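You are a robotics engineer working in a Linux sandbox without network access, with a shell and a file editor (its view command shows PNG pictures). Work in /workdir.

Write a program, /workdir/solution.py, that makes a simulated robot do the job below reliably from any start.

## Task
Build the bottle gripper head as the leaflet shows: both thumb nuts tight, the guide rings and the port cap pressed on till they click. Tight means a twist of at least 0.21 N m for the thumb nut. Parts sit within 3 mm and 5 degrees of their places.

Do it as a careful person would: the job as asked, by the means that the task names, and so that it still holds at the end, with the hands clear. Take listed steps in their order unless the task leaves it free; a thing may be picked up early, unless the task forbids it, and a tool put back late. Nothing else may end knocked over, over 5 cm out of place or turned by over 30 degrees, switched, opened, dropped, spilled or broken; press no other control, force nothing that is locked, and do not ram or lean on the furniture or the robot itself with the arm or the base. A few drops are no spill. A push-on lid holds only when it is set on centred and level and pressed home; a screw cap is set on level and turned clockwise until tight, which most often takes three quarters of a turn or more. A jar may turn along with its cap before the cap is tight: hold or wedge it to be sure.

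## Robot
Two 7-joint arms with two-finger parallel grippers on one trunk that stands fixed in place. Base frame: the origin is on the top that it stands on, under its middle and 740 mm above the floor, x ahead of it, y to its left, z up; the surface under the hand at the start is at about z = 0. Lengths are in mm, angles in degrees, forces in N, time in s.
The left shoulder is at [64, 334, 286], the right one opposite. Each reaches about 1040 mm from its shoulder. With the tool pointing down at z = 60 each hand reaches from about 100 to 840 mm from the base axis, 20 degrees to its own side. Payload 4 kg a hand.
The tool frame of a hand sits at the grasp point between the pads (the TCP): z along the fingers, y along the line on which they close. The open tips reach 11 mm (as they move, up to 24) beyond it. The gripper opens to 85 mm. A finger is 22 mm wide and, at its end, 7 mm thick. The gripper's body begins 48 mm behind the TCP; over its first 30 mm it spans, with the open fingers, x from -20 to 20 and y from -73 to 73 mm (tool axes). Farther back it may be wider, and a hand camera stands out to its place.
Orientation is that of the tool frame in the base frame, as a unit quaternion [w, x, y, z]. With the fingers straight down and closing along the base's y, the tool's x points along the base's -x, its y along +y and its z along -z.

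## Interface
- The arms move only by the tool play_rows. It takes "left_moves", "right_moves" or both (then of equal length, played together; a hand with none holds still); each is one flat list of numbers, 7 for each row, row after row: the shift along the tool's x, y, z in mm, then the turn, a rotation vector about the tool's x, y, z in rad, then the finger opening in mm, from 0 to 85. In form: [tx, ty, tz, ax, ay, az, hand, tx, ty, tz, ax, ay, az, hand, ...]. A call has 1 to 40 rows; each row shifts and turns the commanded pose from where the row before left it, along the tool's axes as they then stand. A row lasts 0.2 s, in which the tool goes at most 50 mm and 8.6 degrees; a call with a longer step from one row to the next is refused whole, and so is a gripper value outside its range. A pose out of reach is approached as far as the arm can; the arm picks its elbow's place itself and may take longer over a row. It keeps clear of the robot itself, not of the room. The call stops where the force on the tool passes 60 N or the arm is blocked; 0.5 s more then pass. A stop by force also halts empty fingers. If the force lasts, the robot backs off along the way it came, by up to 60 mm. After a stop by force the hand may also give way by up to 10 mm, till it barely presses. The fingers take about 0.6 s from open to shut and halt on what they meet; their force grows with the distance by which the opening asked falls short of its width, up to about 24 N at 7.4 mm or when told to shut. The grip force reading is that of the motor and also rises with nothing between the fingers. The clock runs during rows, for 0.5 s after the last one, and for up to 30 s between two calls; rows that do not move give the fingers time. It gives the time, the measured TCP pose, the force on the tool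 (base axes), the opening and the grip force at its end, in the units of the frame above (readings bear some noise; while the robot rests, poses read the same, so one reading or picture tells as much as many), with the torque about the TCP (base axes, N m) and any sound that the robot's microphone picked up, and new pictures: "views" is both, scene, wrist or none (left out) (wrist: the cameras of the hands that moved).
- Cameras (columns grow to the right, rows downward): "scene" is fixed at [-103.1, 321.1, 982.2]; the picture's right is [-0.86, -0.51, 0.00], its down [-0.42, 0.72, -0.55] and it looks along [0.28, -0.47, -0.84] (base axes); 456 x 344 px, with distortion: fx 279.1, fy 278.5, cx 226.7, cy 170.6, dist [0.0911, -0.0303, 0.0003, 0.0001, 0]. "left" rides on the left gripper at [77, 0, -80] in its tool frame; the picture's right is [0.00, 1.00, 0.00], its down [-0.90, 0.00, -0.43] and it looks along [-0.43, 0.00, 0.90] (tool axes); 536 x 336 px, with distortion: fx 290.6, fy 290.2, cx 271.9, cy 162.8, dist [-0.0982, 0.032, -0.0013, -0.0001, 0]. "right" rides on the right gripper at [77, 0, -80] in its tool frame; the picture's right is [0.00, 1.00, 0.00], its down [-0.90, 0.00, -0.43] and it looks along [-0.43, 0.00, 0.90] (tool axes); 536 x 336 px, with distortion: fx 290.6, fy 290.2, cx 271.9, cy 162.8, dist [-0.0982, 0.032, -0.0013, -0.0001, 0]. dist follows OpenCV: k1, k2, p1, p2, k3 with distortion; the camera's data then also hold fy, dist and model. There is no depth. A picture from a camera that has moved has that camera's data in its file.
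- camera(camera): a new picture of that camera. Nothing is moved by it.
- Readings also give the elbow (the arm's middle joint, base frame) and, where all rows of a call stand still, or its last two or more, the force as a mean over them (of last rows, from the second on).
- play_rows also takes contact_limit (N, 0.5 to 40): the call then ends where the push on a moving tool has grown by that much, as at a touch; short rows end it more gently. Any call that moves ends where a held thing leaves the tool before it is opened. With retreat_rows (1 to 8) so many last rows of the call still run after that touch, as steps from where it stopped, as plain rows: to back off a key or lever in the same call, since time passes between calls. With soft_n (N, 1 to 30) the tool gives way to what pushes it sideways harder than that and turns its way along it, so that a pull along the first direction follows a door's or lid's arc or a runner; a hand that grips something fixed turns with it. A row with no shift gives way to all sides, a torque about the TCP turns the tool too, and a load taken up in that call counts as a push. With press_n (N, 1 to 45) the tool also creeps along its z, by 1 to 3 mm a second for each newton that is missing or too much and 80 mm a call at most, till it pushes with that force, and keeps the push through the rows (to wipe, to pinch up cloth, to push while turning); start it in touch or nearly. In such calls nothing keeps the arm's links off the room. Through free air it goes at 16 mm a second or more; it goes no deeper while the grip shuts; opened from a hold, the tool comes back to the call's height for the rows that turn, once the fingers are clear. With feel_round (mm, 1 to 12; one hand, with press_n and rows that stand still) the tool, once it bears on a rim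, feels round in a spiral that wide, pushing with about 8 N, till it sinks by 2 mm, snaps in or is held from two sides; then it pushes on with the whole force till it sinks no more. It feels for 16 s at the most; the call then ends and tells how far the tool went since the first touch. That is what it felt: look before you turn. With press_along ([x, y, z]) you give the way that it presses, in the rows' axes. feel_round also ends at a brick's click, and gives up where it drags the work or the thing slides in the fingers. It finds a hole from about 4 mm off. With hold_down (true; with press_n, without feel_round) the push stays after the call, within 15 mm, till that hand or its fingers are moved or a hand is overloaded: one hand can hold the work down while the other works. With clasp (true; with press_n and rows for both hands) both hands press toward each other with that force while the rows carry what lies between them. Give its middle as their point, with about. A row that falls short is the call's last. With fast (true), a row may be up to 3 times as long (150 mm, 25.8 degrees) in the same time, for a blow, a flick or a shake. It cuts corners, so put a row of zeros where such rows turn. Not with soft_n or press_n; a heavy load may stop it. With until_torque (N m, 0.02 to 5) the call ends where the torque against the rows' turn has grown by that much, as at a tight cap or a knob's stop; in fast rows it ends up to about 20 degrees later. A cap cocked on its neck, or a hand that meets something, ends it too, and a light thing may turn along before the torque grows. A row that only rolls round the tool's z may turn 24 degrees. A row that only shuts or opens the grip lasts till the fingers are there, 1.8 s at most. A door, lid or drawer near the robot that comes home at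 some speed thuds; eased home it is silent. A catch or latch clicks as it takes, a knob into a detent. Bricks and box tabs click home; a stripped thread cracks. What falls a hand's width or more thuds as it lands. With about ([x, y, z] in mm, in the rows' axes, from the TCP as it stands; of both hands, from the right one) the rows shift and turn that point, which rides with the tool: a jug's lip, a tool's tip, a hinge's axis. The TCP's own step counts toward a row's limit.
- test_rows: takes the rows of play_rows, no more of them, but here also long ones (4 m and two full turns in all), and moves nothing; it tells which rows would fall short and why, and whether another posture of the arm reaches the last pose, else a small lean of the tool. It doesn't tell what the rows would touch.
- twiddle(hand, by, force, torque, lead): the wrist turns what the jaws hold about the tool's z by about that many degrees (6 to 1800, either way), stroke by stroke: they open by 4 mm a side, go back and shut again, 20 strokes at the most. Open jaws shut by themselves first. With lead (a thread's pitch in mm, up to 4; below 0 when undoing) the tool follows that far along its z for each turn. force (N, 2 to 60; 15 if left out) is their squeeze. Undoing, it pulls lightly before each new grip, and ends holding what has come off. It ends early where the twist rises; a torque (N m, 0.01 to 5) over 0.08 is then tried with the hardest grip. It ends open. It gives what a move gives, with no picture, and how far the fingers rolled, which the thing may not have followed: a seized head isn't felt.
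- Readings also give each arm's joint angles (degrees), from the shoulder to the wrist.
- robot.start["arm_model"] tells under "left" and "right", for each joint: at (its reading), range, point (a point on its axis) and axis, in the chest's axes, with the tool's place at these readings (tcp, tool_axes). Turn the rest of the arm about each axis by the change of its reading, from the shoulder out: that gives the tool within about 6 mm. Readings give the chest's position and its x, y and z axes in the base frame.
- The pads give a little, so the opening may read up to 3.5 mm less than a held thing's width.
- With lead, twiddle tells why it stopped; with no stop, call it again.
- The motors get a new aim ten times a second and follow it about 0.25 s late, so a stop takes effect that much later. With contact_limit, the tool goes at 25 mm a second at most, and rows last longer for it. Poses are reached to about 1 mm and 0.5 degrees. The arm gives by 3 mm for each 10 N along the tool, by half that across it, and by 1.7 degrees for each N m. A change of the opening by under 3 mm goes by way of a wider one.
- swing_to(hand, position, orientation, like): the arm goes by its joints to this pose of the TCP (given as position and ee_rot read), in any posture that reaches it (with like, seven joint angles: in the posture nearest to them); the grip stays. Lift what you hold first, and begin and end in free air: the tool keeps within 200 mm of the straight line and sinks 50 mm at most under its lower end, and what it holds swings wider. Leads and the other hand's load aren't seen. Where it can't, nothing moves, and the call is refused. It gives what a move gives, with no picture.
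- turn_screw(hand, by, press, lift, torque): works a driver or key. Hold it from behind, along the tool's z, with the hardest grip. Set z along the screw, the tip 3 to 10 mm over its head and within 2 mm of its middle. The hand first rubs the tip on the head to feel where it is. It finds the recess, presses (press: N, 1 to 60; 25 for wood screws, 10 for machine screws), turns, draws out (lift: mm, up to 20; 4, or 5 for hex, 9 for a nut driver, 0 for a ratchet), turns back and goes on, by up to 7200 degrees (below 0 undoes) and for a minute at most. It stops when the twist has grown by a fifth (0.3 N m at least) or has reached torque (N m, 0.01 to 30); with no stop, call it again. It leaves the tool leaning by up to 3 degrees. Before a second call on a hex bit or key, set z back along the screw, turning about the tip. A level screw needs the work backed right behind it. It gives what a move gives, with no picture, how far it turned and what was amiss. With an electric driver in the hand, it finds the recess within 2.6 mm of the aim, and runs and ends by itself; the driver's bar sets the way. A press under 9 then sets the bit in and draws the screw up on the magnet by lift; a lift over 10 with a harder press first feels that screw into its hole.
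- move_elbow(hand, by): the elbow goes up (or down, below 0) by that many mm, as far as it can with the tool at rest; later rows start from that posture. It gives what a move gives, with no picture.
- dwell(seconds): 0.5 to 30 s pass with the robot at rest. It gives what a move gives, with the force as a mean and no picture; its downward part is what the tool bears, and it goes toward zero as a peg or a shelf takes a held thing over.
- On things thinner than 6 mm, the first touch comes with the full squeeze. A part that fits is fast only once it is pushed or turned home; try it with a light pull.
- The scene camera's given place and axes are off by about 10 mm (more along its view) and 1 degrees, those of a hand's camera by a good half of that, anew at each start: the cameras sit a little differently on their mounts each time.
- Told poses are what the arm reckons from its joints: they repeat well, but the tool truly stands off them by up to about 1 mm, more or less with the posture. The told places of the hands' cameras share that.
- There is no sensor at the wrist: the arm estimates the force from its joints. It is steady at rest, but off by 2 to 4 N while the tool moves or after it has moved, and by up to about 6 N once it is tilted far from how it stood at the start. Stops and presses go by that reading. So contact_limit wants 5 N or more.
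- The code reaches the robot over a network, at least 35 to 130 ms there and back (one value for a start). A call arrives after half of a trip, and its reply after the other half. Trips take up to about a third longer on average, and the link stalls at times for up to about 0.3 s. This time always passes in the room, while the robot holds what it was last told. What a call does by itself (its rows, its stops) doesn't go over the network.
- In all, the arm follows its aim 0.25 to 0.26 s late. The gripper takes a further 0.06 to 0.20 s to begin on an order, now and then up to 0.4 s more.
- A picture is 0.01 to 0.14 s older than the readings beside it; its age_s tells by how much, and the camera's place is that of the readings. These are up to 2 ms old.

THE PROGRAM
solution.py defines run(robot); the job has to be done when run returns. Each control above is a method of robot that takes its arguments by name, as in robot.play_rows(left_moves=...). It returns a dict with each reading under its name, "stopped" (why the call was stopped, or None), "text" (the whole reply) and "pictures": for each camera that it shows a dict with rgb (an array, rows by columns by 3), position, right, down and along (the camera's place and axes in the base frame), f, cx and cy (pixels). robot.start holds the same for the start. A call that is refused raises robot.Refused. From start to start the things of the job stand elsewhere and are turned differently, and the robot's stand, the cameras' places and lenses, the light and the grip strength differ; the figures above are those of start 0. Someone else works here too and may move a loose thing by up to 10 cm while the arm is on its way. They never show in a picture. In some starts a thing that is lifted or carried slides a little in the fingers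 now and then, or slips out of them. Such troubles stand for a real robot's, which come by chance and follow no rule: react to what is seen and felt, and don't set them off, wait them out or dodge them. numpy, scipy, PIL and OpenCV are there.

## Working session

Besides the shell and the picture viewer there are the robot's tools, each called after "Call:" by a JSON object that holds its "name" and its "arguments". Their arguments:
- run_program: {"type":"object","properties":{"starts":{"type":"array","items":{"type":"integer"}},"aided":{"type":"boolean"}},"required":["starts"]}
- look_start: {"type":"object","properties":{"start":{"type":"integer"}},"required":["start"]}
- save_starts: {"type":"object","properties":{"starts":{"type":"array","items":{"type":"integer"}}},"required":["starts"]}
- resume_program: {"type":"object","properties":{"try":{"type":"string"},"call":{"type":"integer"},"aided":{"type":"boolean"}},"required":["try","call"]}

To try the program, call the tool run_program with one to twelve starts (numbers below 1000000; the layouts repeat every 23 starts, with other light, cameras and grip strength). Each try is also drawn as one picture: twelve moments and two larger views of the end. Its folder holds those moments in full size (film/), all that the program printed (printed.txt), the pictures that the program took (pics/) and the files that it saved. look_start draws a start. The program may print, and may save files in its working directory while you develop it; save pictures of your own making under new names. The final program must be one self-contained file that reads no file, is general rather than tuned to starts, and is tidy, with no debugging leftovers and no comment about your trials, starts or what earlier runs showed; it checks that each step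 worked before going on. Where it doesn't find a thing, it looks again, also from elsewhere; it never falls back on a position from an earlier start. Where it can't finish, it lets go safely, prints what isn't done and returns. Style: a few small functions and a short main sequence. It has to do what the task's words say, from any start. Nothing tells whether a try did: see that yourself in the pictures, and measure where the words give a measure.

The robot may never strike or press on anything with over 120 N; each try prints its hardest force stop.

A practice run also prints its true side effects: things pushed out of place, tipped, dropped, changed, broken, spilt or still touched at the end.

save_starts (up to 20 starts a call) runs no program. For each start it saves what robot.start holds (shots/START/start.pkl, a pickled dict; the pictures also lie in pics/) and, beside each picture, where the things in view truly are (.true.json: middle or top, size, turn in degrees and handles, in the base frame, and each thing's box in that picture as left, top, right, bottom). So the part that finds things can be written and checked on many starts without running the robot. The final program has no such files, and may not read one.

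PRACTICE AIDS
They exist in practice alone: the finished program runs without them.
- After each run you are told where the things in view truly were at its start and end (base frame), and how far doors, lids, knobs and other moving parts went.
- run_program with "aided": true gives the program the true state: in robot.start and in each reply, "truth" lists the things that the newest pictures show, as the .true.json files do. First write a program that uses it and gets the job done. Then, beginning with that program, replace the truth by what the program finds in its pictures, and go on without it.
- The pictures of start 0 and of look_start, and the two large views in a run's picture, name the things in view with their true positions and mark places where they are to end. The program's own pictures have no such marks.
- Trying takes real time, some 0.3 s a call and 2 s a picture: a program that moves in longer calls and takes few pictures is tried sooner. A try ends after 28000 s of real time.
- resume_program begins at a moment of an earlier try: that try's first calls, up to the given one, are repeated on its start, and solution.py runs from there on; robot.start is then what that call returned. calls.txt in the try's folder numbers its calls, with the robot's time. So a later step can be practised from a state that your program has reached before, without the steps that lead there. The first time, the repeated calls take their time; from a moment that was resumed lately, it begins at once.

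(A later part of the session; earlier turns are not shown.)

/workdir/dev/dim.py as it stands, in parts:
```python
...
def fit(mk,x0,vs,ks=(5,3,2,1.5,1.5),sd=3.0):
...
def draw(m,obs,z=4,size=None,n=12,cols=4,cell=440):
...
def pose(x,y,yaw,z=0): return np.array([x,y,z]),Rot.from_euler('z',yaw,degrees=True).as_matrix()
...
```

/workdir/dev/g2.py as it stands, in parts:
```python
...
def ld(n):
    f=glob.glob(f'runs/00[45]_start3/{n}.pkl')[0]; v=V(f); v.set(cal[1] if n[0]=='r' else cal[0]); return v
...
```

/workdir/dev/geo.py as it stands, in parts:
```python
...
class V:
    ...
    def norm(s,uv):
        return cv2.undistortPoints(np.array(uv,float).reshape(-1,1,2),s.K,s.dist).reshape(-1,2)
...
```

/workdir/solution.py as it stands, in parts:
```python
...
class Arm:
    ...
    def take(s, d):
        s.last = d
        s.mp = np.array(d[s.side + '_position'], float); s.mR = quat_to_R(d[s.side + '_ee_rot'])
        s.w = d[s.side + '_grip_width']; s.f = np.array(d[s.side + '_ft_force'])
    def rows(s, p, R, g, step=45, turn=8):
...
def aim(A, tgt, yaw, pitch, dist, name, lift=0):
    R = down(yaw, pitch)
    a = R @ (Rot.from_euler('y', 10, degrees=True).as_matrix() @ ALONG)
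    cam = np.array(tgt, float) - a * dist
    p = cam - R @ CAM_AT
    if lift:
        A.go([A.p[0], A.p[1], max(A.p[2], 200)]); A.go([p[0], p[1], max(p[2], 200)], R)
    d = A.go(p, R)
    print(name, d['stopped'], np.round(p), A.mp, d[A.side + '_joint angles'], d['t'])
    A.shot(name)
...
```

View /workdir/view/a.png

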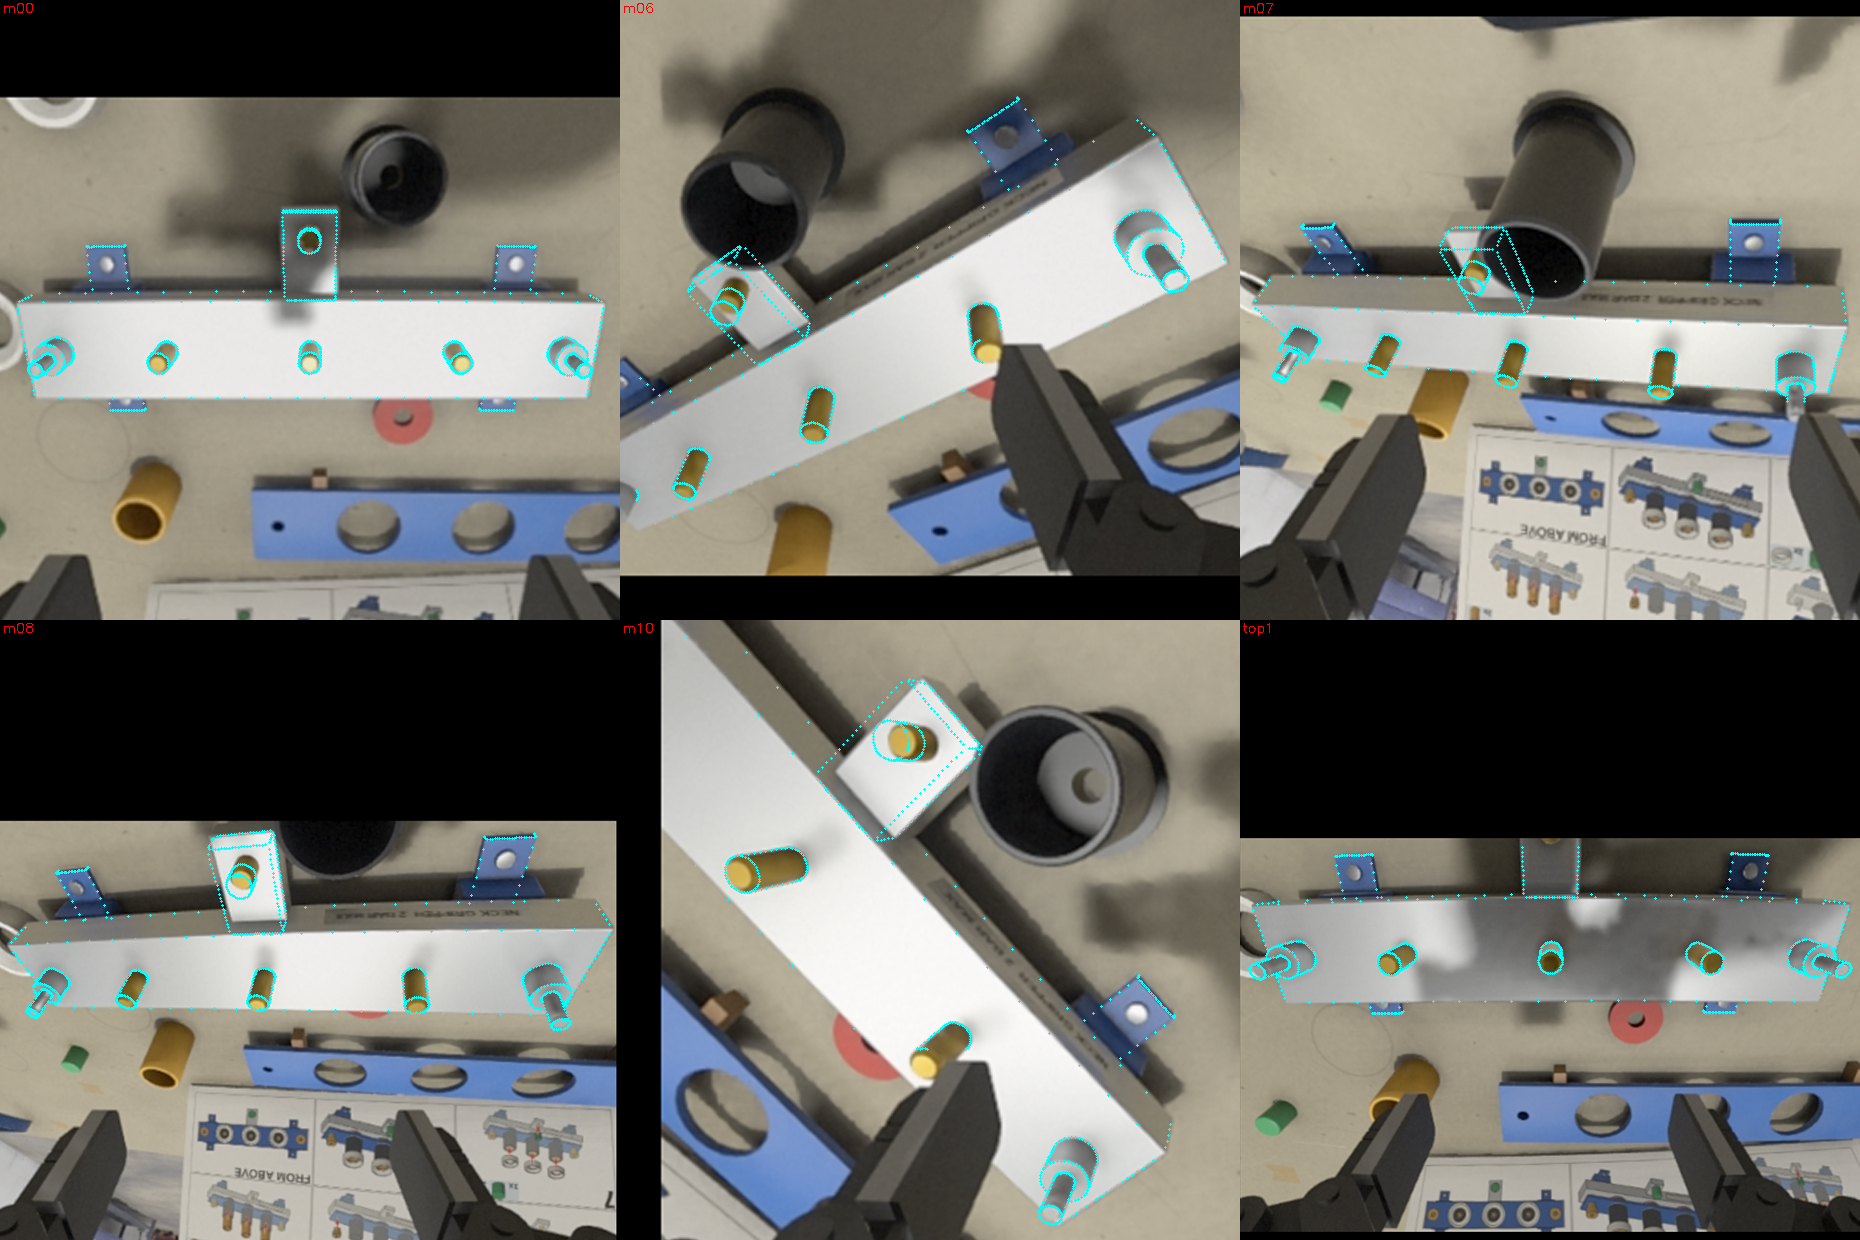

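View /workdir/view/b.png

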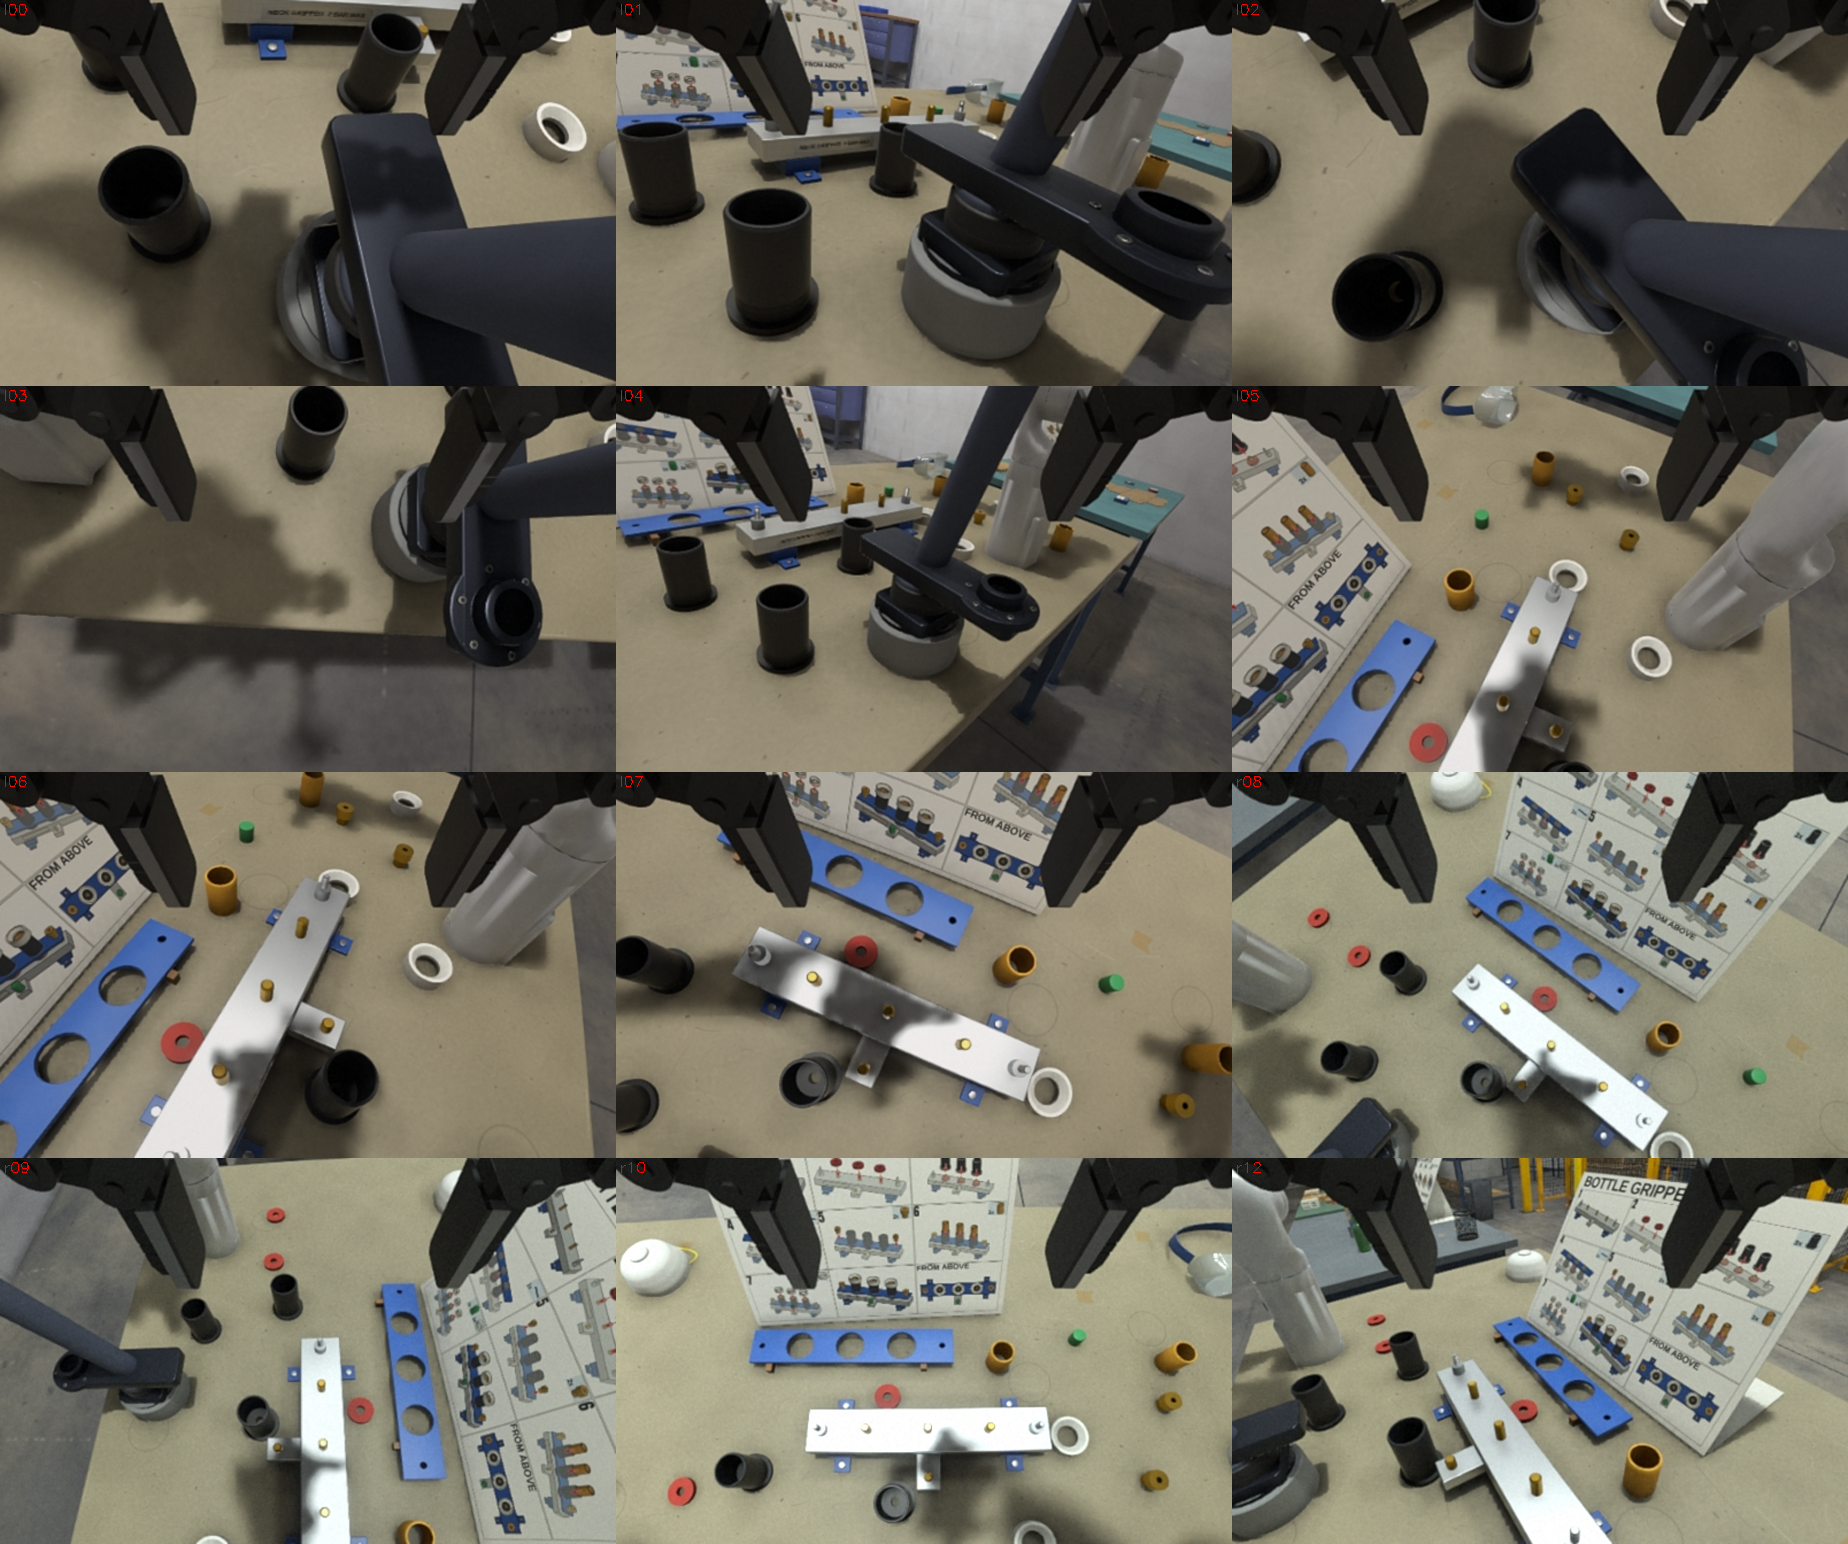

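```bash
cd /workdir; python3 dev/d2.py; python3 -c "
import cv2,numpy as np
a=cv2.imread('view/a.png');b=cv2.imread('view/b.png');a=cv2.resize(a,None,fx=.75,fy=.75);b=cv2.resize(b,(990,990));cv2.imwrite('view/c.png',cv2.resize(np.hstack([a,b]),None,fx=.8,fy=.8))"
```

```text
{'x': 264.81, 'y': -100.64, 'yaw': -90.02, 'top': 44.86, 'L': 166.8, 'W': 29.92, 'px': 82.55, 'nr': 5.85, 'nh': 66.83, 'sx': 147.11, 'sr': 8.96, 'sh': 59.4, 'tr': 3.76, 'th': 77.09, 'py': 62.03, 'pw': 15.35, 'pl': 77.08, 'pz': 34.03, 'ph': 45.77, 'fx': 125.12, 'fw': 11.65, 'fy': 53.87, 'fz': 4.55} med 0.22
{'x': 404.35, 'y': 21.63, 'yaw': -90.96, 'z': 19.38, 'L': 165.08, 'W': 28.85, 'px': 82.53, 'r': 23.0, 'sx': 147.11, 'sr': 4.42} med 0.15
{'x': 171.49, 'y': -55.57, 'R': 27.39, 'r': 21.79, 'fh': 5.04, 'h': 70.1, 'ri': 19.4, 'fl': 17.5, 'hr': 6.46} med 0.16
{'x': 322.88, 'y': -39.53, 'R': 19.98, 'h': 7.41, 'ri': 6.46} med 0.15Traceback (most recent call last):
  File "/workdir/dev/d2.py", line 22, in <module>
    m,obs=fit(ring,dict(x=378,y=-212,R=18.5,h=51,ri=15),[ld(n) for n in 'm11 m05 m09 m08 top2 m02 m03 top0'.split()])
          ~~~^^^^^^^^^^^^^^^^^^^^^^^^^^^^^^^^^^^^^^^^^^^^^^^^^^^^^^^^^^^^^^^^^^^^^^^^^^^^^^^^^^^^^^^^^^^^^^^^^^^^^^^^
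  File "/workdir/dev/dim.py", line 65, in fit
    r=least_squares(res,x,loss='cauchy',f_scale=max(.3,k/5),max_nfev=8); x=r.x
    return func(*args, **kwargs)
    result = trf(vector_fun.fun, vector_fun.jac, x0, f0, J0, lb, ub, ftol, xtol,
                 gtol, max_nfev, x_scale, loss_function, tr_solver,
                 tr_options.copy(), verbose, callback=callback_wrapped)
    return trf_no_bounds(
        fun, jac, x0, f0, J0, ftol, xtol, gtol, max_nfev, x_scale,
        loss_function, tr_solver, tr_options, verbose, callback=callback)
    f_new = fun(x_new)
    self._update_fun()
    ~~~~~~~~~~~~~~~~^^
    self.f = self.fun_wrapped(xp_copy(self.x))
             ~~~~~~~~~~~~~~~~^^^^^^^^^^^^^^^^^
    return np.atleast_1d(self.fun(x))
                         ~~~~~~~~^^^
    return self.f(x, *self.args, **self.kwargs)
           ~~~~~~^^^^^^^^^^^^^^^^^^^^^^^^^^^^^^
  File "/workdir/dev/dim.py", line 64, in res
    return np.concatenate([np.sum((v.proj(pts(m,v)[0][ok]@R.T+o)-t)*n,1)*w for v,ok,t,n,w in obs]+[(x-xi)/sd*.3])
                                          ~~~~~~~~~~~^^^^
IndexError: boolean index did not match indexed array along axis 0; size of axis is 160 but size of corresponding boolean axis is 176
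```

View /workdir/view/c.png

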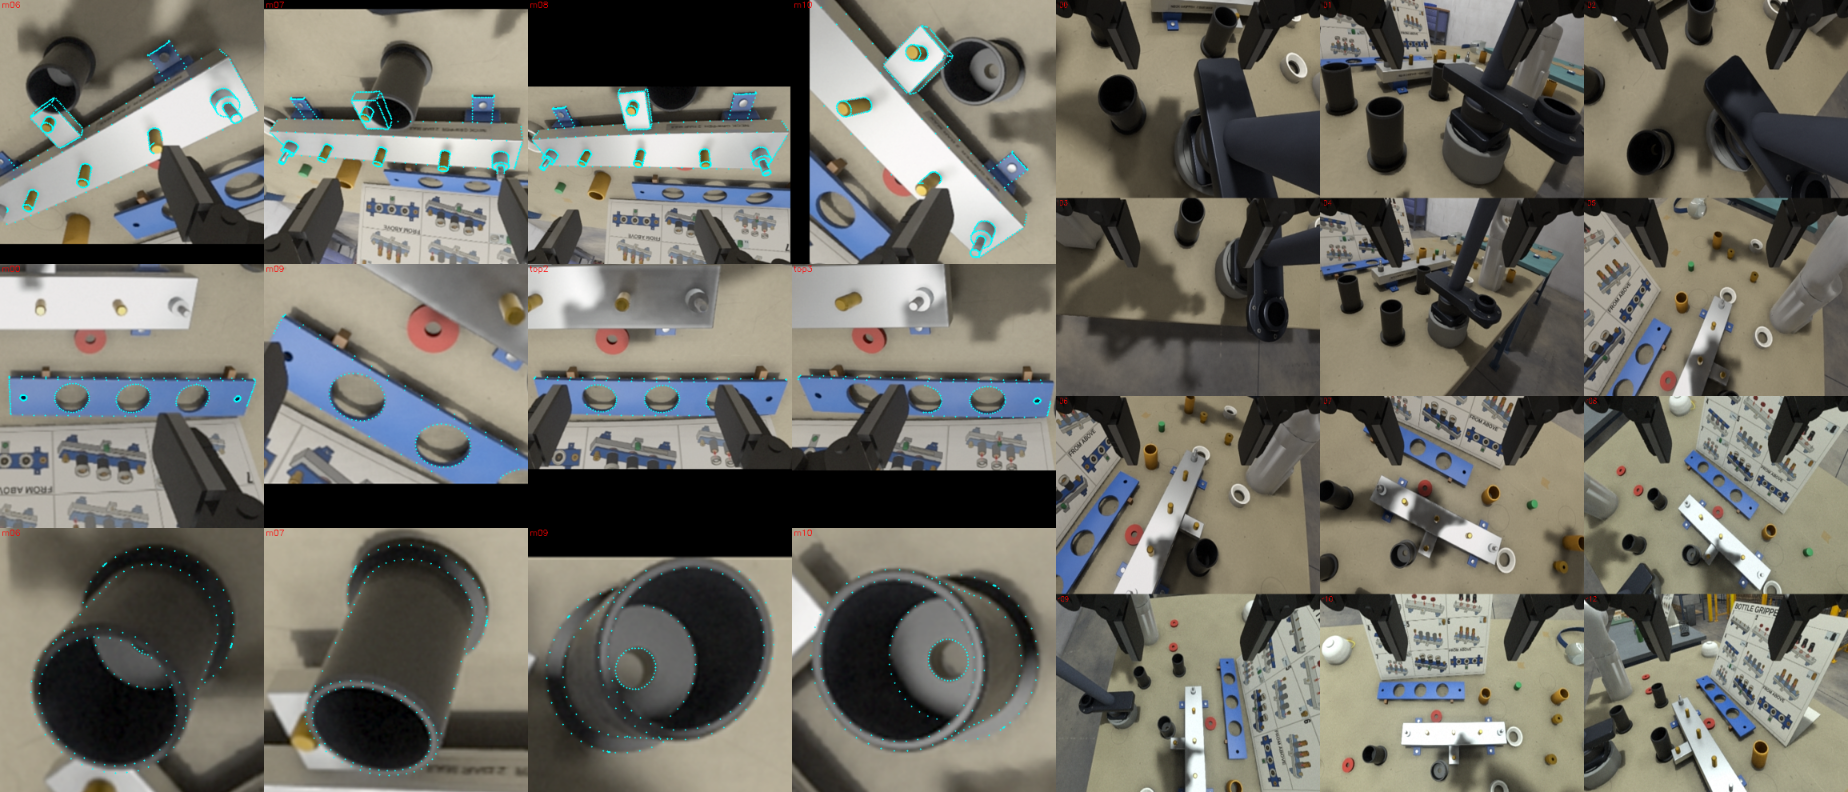

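```bash
cd /workdir; cat > dev/d3.py <<'EOF'
from dim import *
def ring(x,y,R,h,ri): return pose(x,y,0),[('l',[(ri,0),(R,0),(R,h),(ri,h)],(0,0,0))]
ims=[]
def liner(x,y,R,h,ri,rb,zb): return pose(x,y,0),[('l',[(rb,0),(R,zb),(R,h),(ri,h),(ri,5)],(0,0,0))]
m,obs=fit(liner,dict(x=378,y=-212,R=18.5,h=51,ri=15,rb=15.5,zb=8),[ld(n) for n in 'm11 m05 m09 m08 top2 m02 m03 top0'.split()],ks=(2,1.5,1.5))
ims.append(draw(m,obs[:5],cols=5,cell=330))
def guide(x,y,R,h,r1,r2,z2,r3): return pose(x,y,0),[('l',[(r3,0),(R,0),(R,h),(r1,h),(r2,z2),(r3,z2)],(0,0,0))]
m,obs=fit(guide,dict(x=117,y=-239,R=27.5,h=20,r1=23,r2=16,z2=10,r3=22.5),[ld(n) for n in 'm05 m06 m07 m03 l00 m01 m02 top4'.split()],ks=(2,2,1.5,1.5))
ims.append(draw(m,obs[:5],cols=5,cell=330))
def nut(x,y,R,h,z1,r,ri): return pose(x,y,0),[('l',[(ri,0),(r,0),(r,z1),(R,z1),(R,h),(ri,h)],(0,0,0))]
m,obs=fit(nut,dict(x=304,y=-471,R=14,h=28,z1=14,r=9,ri=4),[ld(n) for n in 'r02 r04 r06 r03 r10 r11 r08'.split()],ks=(3,2,1.5,1.5))
a=draw(m,obs[:3],cols=3,cell=330)
m,obs=fit(nut,dict(x=192,y=-419,R=14,h=28,z1=14,r=9,ri=4),[ld(n) for n in 'm05 l06 m01 m02 m03 l05 l07'.split()],ks=(3,2,1.5,1.5))
ims.append(np.hstack([a,draw(m,obs[:2],cols=2,cell=330)]))
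def cap(x,y,R,h): return pose(x,y,0),[('l',[(0,0),(R,0),(R,h),(0,h)],(0,0,0))]
m,obs=fit(cap,dict(x=416,y=-347,R=11,h=24),[ld(n) for n in 'r00 r01 r02 r06 r03 r10 r11 r08'.split()],ks=(3,2,1.5,1.5))
ims.append(draw(m,obs[:5],cols=5,cell=330))
cv2.imwrite('view/b.png',np.vstack(ims)[:,:,::-1])
EOF
python3 dev/d3.py
```

```text
{'x': 377.31, 'y': -212.97, 'R': 17.74, 'h': 51.39, 'ri': 14.89, 'rb': 15.5, 'zb': 0.7} med 0.21
{'x': 116.76, 'y': -239.14, 'R': 27.55, 'h': 19.97, 'r1': 23.29, 'r2': 15.66, 'z2': 11.78, 'r3': 22.5} med 0.14
{'x': 304.2, 'y': -470.24, 'R': 13.72, 'h': 27.19, 'z1': 12.65, 'r': 9.0, 'ri': 3.96} med 0.18
{'x': 191.49, 'y': -419.01, 'R': 13.45, 'h': 28.45, 'z1': 14.14, 'r': 10.23, 'ri': 3.66} med 0.07
{'x': 416.22, 'y': -346.66, 'R': 10.79, 'h': 22.52} med 0.27
```

View /workdir/view/b.png

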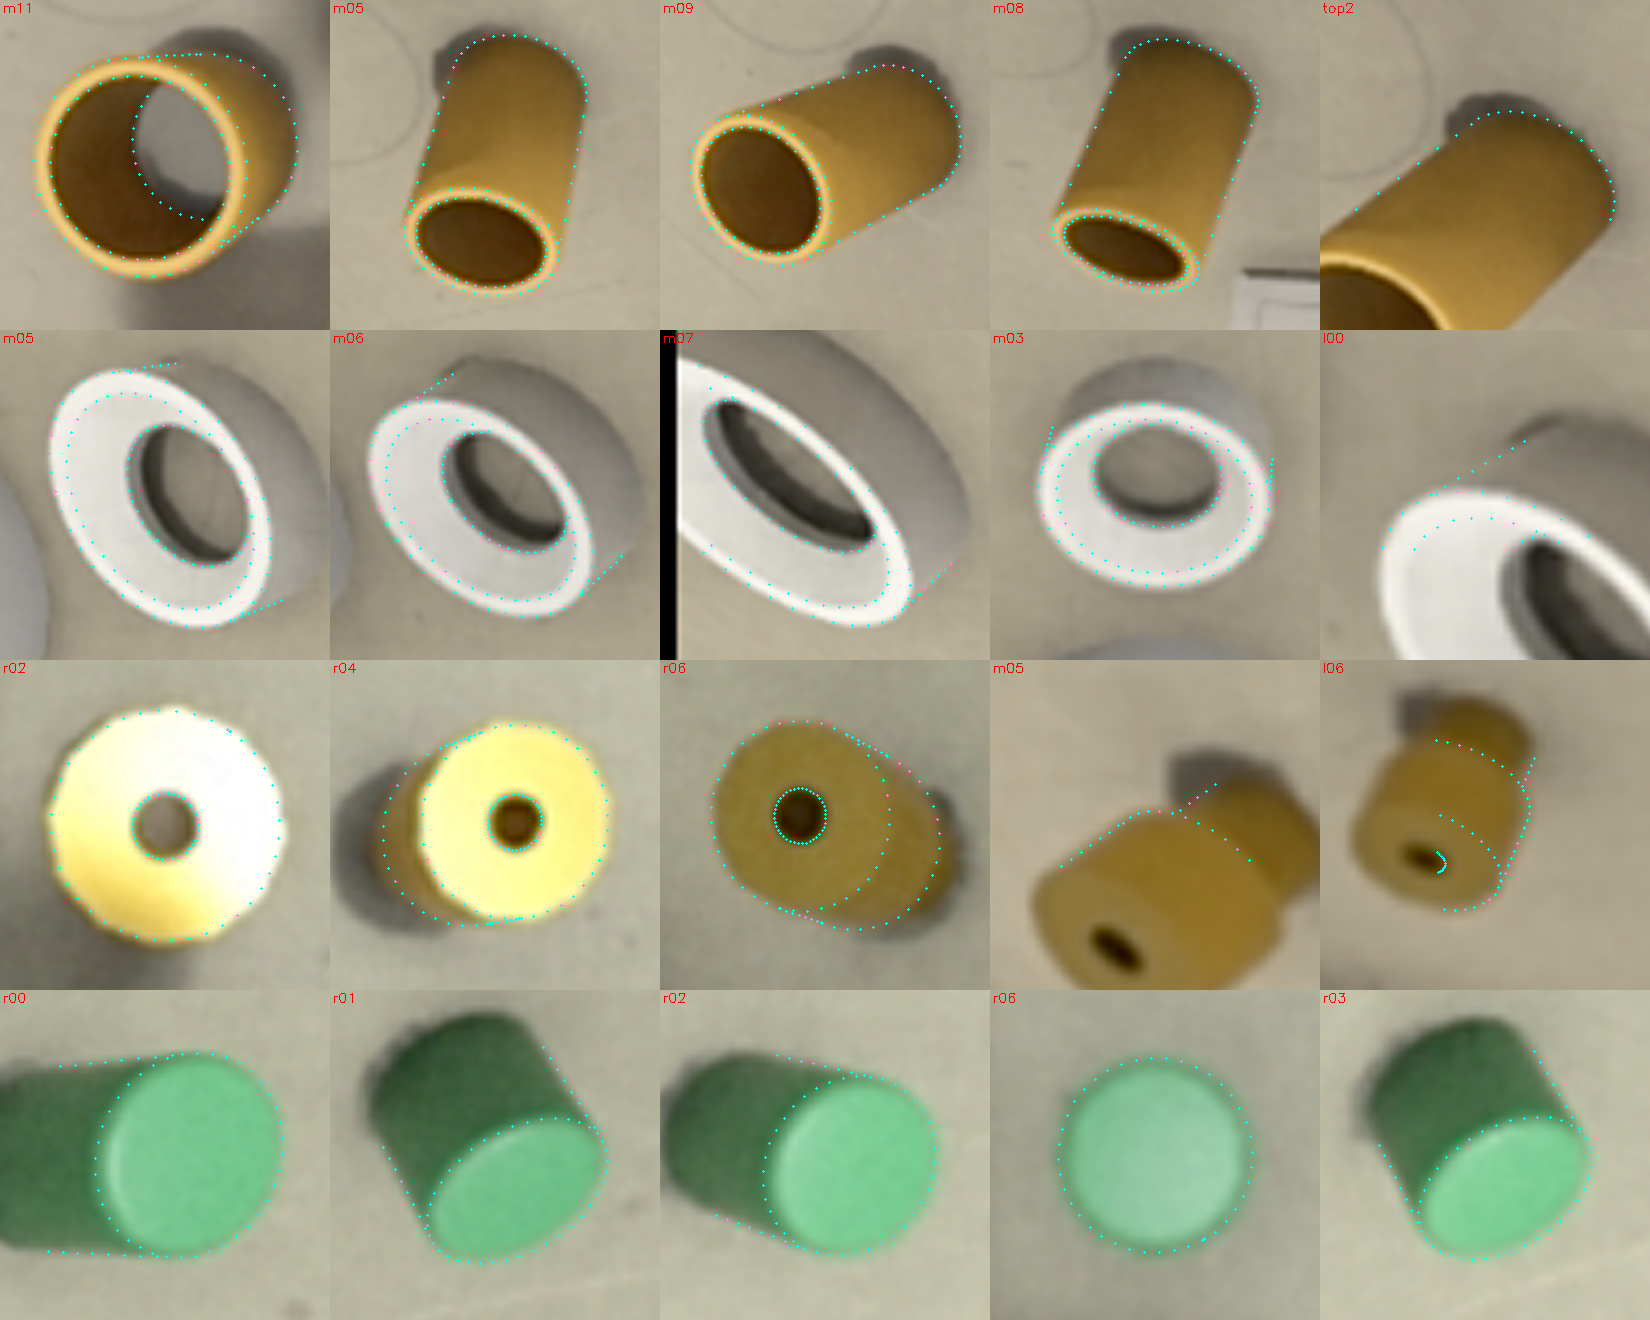

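```bash
cd /workdir; cat > dev/mlib.py <<'EOF'
import numpy as np, cv2, pickle, time
from scipy.spatial.transform import Rotation as Rot

UPPER, FORE, HAND = 421.0, 314.0, 310.0
def wrap(a): return (a + 180.0) % 360.0 - 180.0
def facing(heading, pitch=0.0, roll=0.0):
    return Rot.from_euler('ZYX', [heading, -pitch, roll], degrees=True).as_matrix() @ np.diag([-1.0, 1.0, -1.0])
def angles_of(R):
    h, p, r = Rot.from_matrix(R @ np.diag([-1.0, 1.0, -1.0])).as_euler('ZYX', degrees=True)
    return h, -p, r

class Arm:
    def __init__(s, robot, side):
        s.robot, s.side, s.sign = robot, side, 1 if side == 'left' else -1
        s.shoulder = np.array([60.0, 330.0 * s.sign, 286.0])
        s.grip = 85.0
        s.read(robot.start)
    def read(s, d):
        s.reply = d
        w, x, y, z = d[s.side + '_ee_rot']
        s.p = np.array(d[s.side + '_position'], float); s.R = Rot.from_quat([x, y, z, w]).as_matrix()
        s.width = d[s.side + '_grip_width']; s.force = np.array(d[s.side + '_ft_force']); s.joints = d[s.side + '_joint angles']
        return d
    def posture(s, p, R):
        w = p - HAND * R[:, 2] - s.shoulder
        az = np.arctan2(w[1], w[0])
        bend = np.arccos(np.clip((w @ w - UPPER ** 2 - FORE ** 2) / (2 * UPPER * FORE), -1, 1))
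        lean = np.arctan2(np.hypot(w[0], w[1]), w[2]) - np.arctan2(FORE * np.sin(bend), UPPER + FORE * np.cos(bend))
        a, b, c = (Rot.from_euler('ZY', [az, lean + bend]).inv() * Rot.from_matrix(R)).as_euler('ZYZ', degrees=True)
        return np.array([-s.sign * np.degrees(az), np.degrees(lean), 0, np.degrees(bend), s.sign * a, b, s.sign * wrap(c - 180)])
    def polar(s, p, R):
        w = p - HAND * R[:, 2] - s.shoulder
        az = np.degrees(np.arctan2(w[1], w[0])); h, pitch, roll = angles_of(R)
        return np.array([az, np.hypot(w[0], w[1]), p[2], (h - az) % 360, pitch, roll])
    def unpolar(s, c):
        R = facing(c[0] + c[3], c[4], c[5]); a = np.radians(c[0])
        p = s.shoulder + c[1] * np.array([np.cos(a), np.sin(a), 0]) + HAND * R[:, 2]; p[2] = c[2]
        return p, R
    def play(s, poses, grip=None, rest=0, **kw):
        if grip is not None: s.grip = float(grip)
        rows, p, R = [], s.p, s.R
        for q, Q in poses:
            rows.append([*(R.T @ (q - p)), *Rot.from_matrix(R.T @ Q).as_rotvec(), s.grip]); p, R = q, Q
        rows += [[0] * 6 + [s.grip]] * rest
        return s.read(s.robot.play_rows(**{s.side + '_moves': [float(v) for r in rows for v in r]}, **kw))
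    def line(s, p, R=None, step=45.0, **kw):
        p = np.array(p, float); R = s.R if R is None else R
        rv = Rot.from_matrix(s.R.T @ R).as_rotvec()
        n = max(1, int(np.ceil(max(np.linalg.norm(p - s.p) / step, np.degrees(np.linalg.norm(rv)) / 8))))
        return s.play([(s.p + (p - s.p) * t, s.R @ Rot.from_rotvec(rv * t).as_matrix()) for t in np.arange(1, n + 1) / n], **kw)
    def arc(s, p, R, **kw):
        for _ in range(3):
            a, b = s.polar(s.p, s.R), s.polar(np.array(p, float), R)
            fine = [s.unpolar(a + (b - a) * t) for t in np.linspace(0, 1, 11)]
            n = max(max(np.linalg.norm(q - p0) / 45, np.degrees(Rot.from_matrix(R0.T @ Q).magnitude()) / 8) for (p0, R0), (q, Q) in zip(fine, fine[1:]))
            n = max(1, int(np.ceil(10 * n)))
            d = s.play([s.unpolar(a + (b - a) * t) for t in (np.arange(1, n + 1) / n)[:40]], **kw)
            if n <= 40 or d['stopped']: break
        return d
    def swing(s, p, R):
        x, y, z, w = Rot.from_matrix(R).as_quat()
        return s.read(s.robot.swing_to(hand=s.side, position=[float(v) for v in p], orientation=[float(w), float(x), float(y), float(z)], like=[float(v) for v in s.posture(np.array(p, float), R)]))
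    def shot(s, name=None):
        d = s.robot.camera(camera=s.side); pic = d['pictures'][s.side]
        if name: pickle.dump(dict(pic=pic, p=s.p, R=s.R, truth=d.get('truth'), side=s.side, width=s.width, joints=s.joints), open(name + '.pkl', 'wb'))
        return pic
    def rep(s, tag, d=None, full=False):
        d = d or s.reply
        print(tag, 't', d['t'], 'p', s.p, 'hpr', np.round(angles_of(s.R), 1), 'w', s.width, 'gf', d[s.side + '_finger_force'], 'F', s.force, 'T', d[s.side + '_ft_torque'], 'q', np.round(s.joints).astype(int), 'stop', d['stopped'])
        extra = [l for l in d['text'].split('\n') if not l.startswith(('left_', 'right_', 'chest', 't:')) and 'joints allow' not in l]
        if extra: print('    >>', extra)
EOF
cat > dev/probe3.py <<'EOF'
SURVEY = [(-25, 400, 470, 180, -45), (-55, 400, 480, 180, -15), (-45, 420, 420, 255, 0), (-20, 380, 450, 180, -15), (-10, 400, 430, 95, 0), (25, 330, 480, 180, -20), (65, 380, 470, 180, -8), (100, 330, 450, 130, -5)]
def spot(A, c):
    az, r, z, rel, pitch = c
    return A.unpolar([az * A.sign, r, z, rel if A.sign > 0 else 360 - rel, pitch, 0])
def run(robot):
    t0 = time.time()
    arms = [Arm(robot, 'left'), Arm(robot, 'right')]
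    for A in arms:
        A.line([A.p[0] - 20, A.p[1], max(A.p[2], 370)]); A.rep('up')
    L, R = arms
    R.swing(*spot(R, SURVEY[-1])); R.rep('swing')
    L.swing(*spot(L, SURVEY[0])); L.rep('swing')
    for A in arms:
        seq = SURVEY if A is L else SURVEY[::-1]
        for i, c in enumerate(seq):
            p, Q = spot(A, c)
            A.arc(p, Q); A.rep(f'{np.round(p)} {np.round(A.posture(p, Q))}'); A.shot(f's{A.side[0]}{i}')
    print('real', time.time() - t0)
EOF
cat dev/mlib.py dev/probe3.py > solution.py
```

```text
(no output)
```

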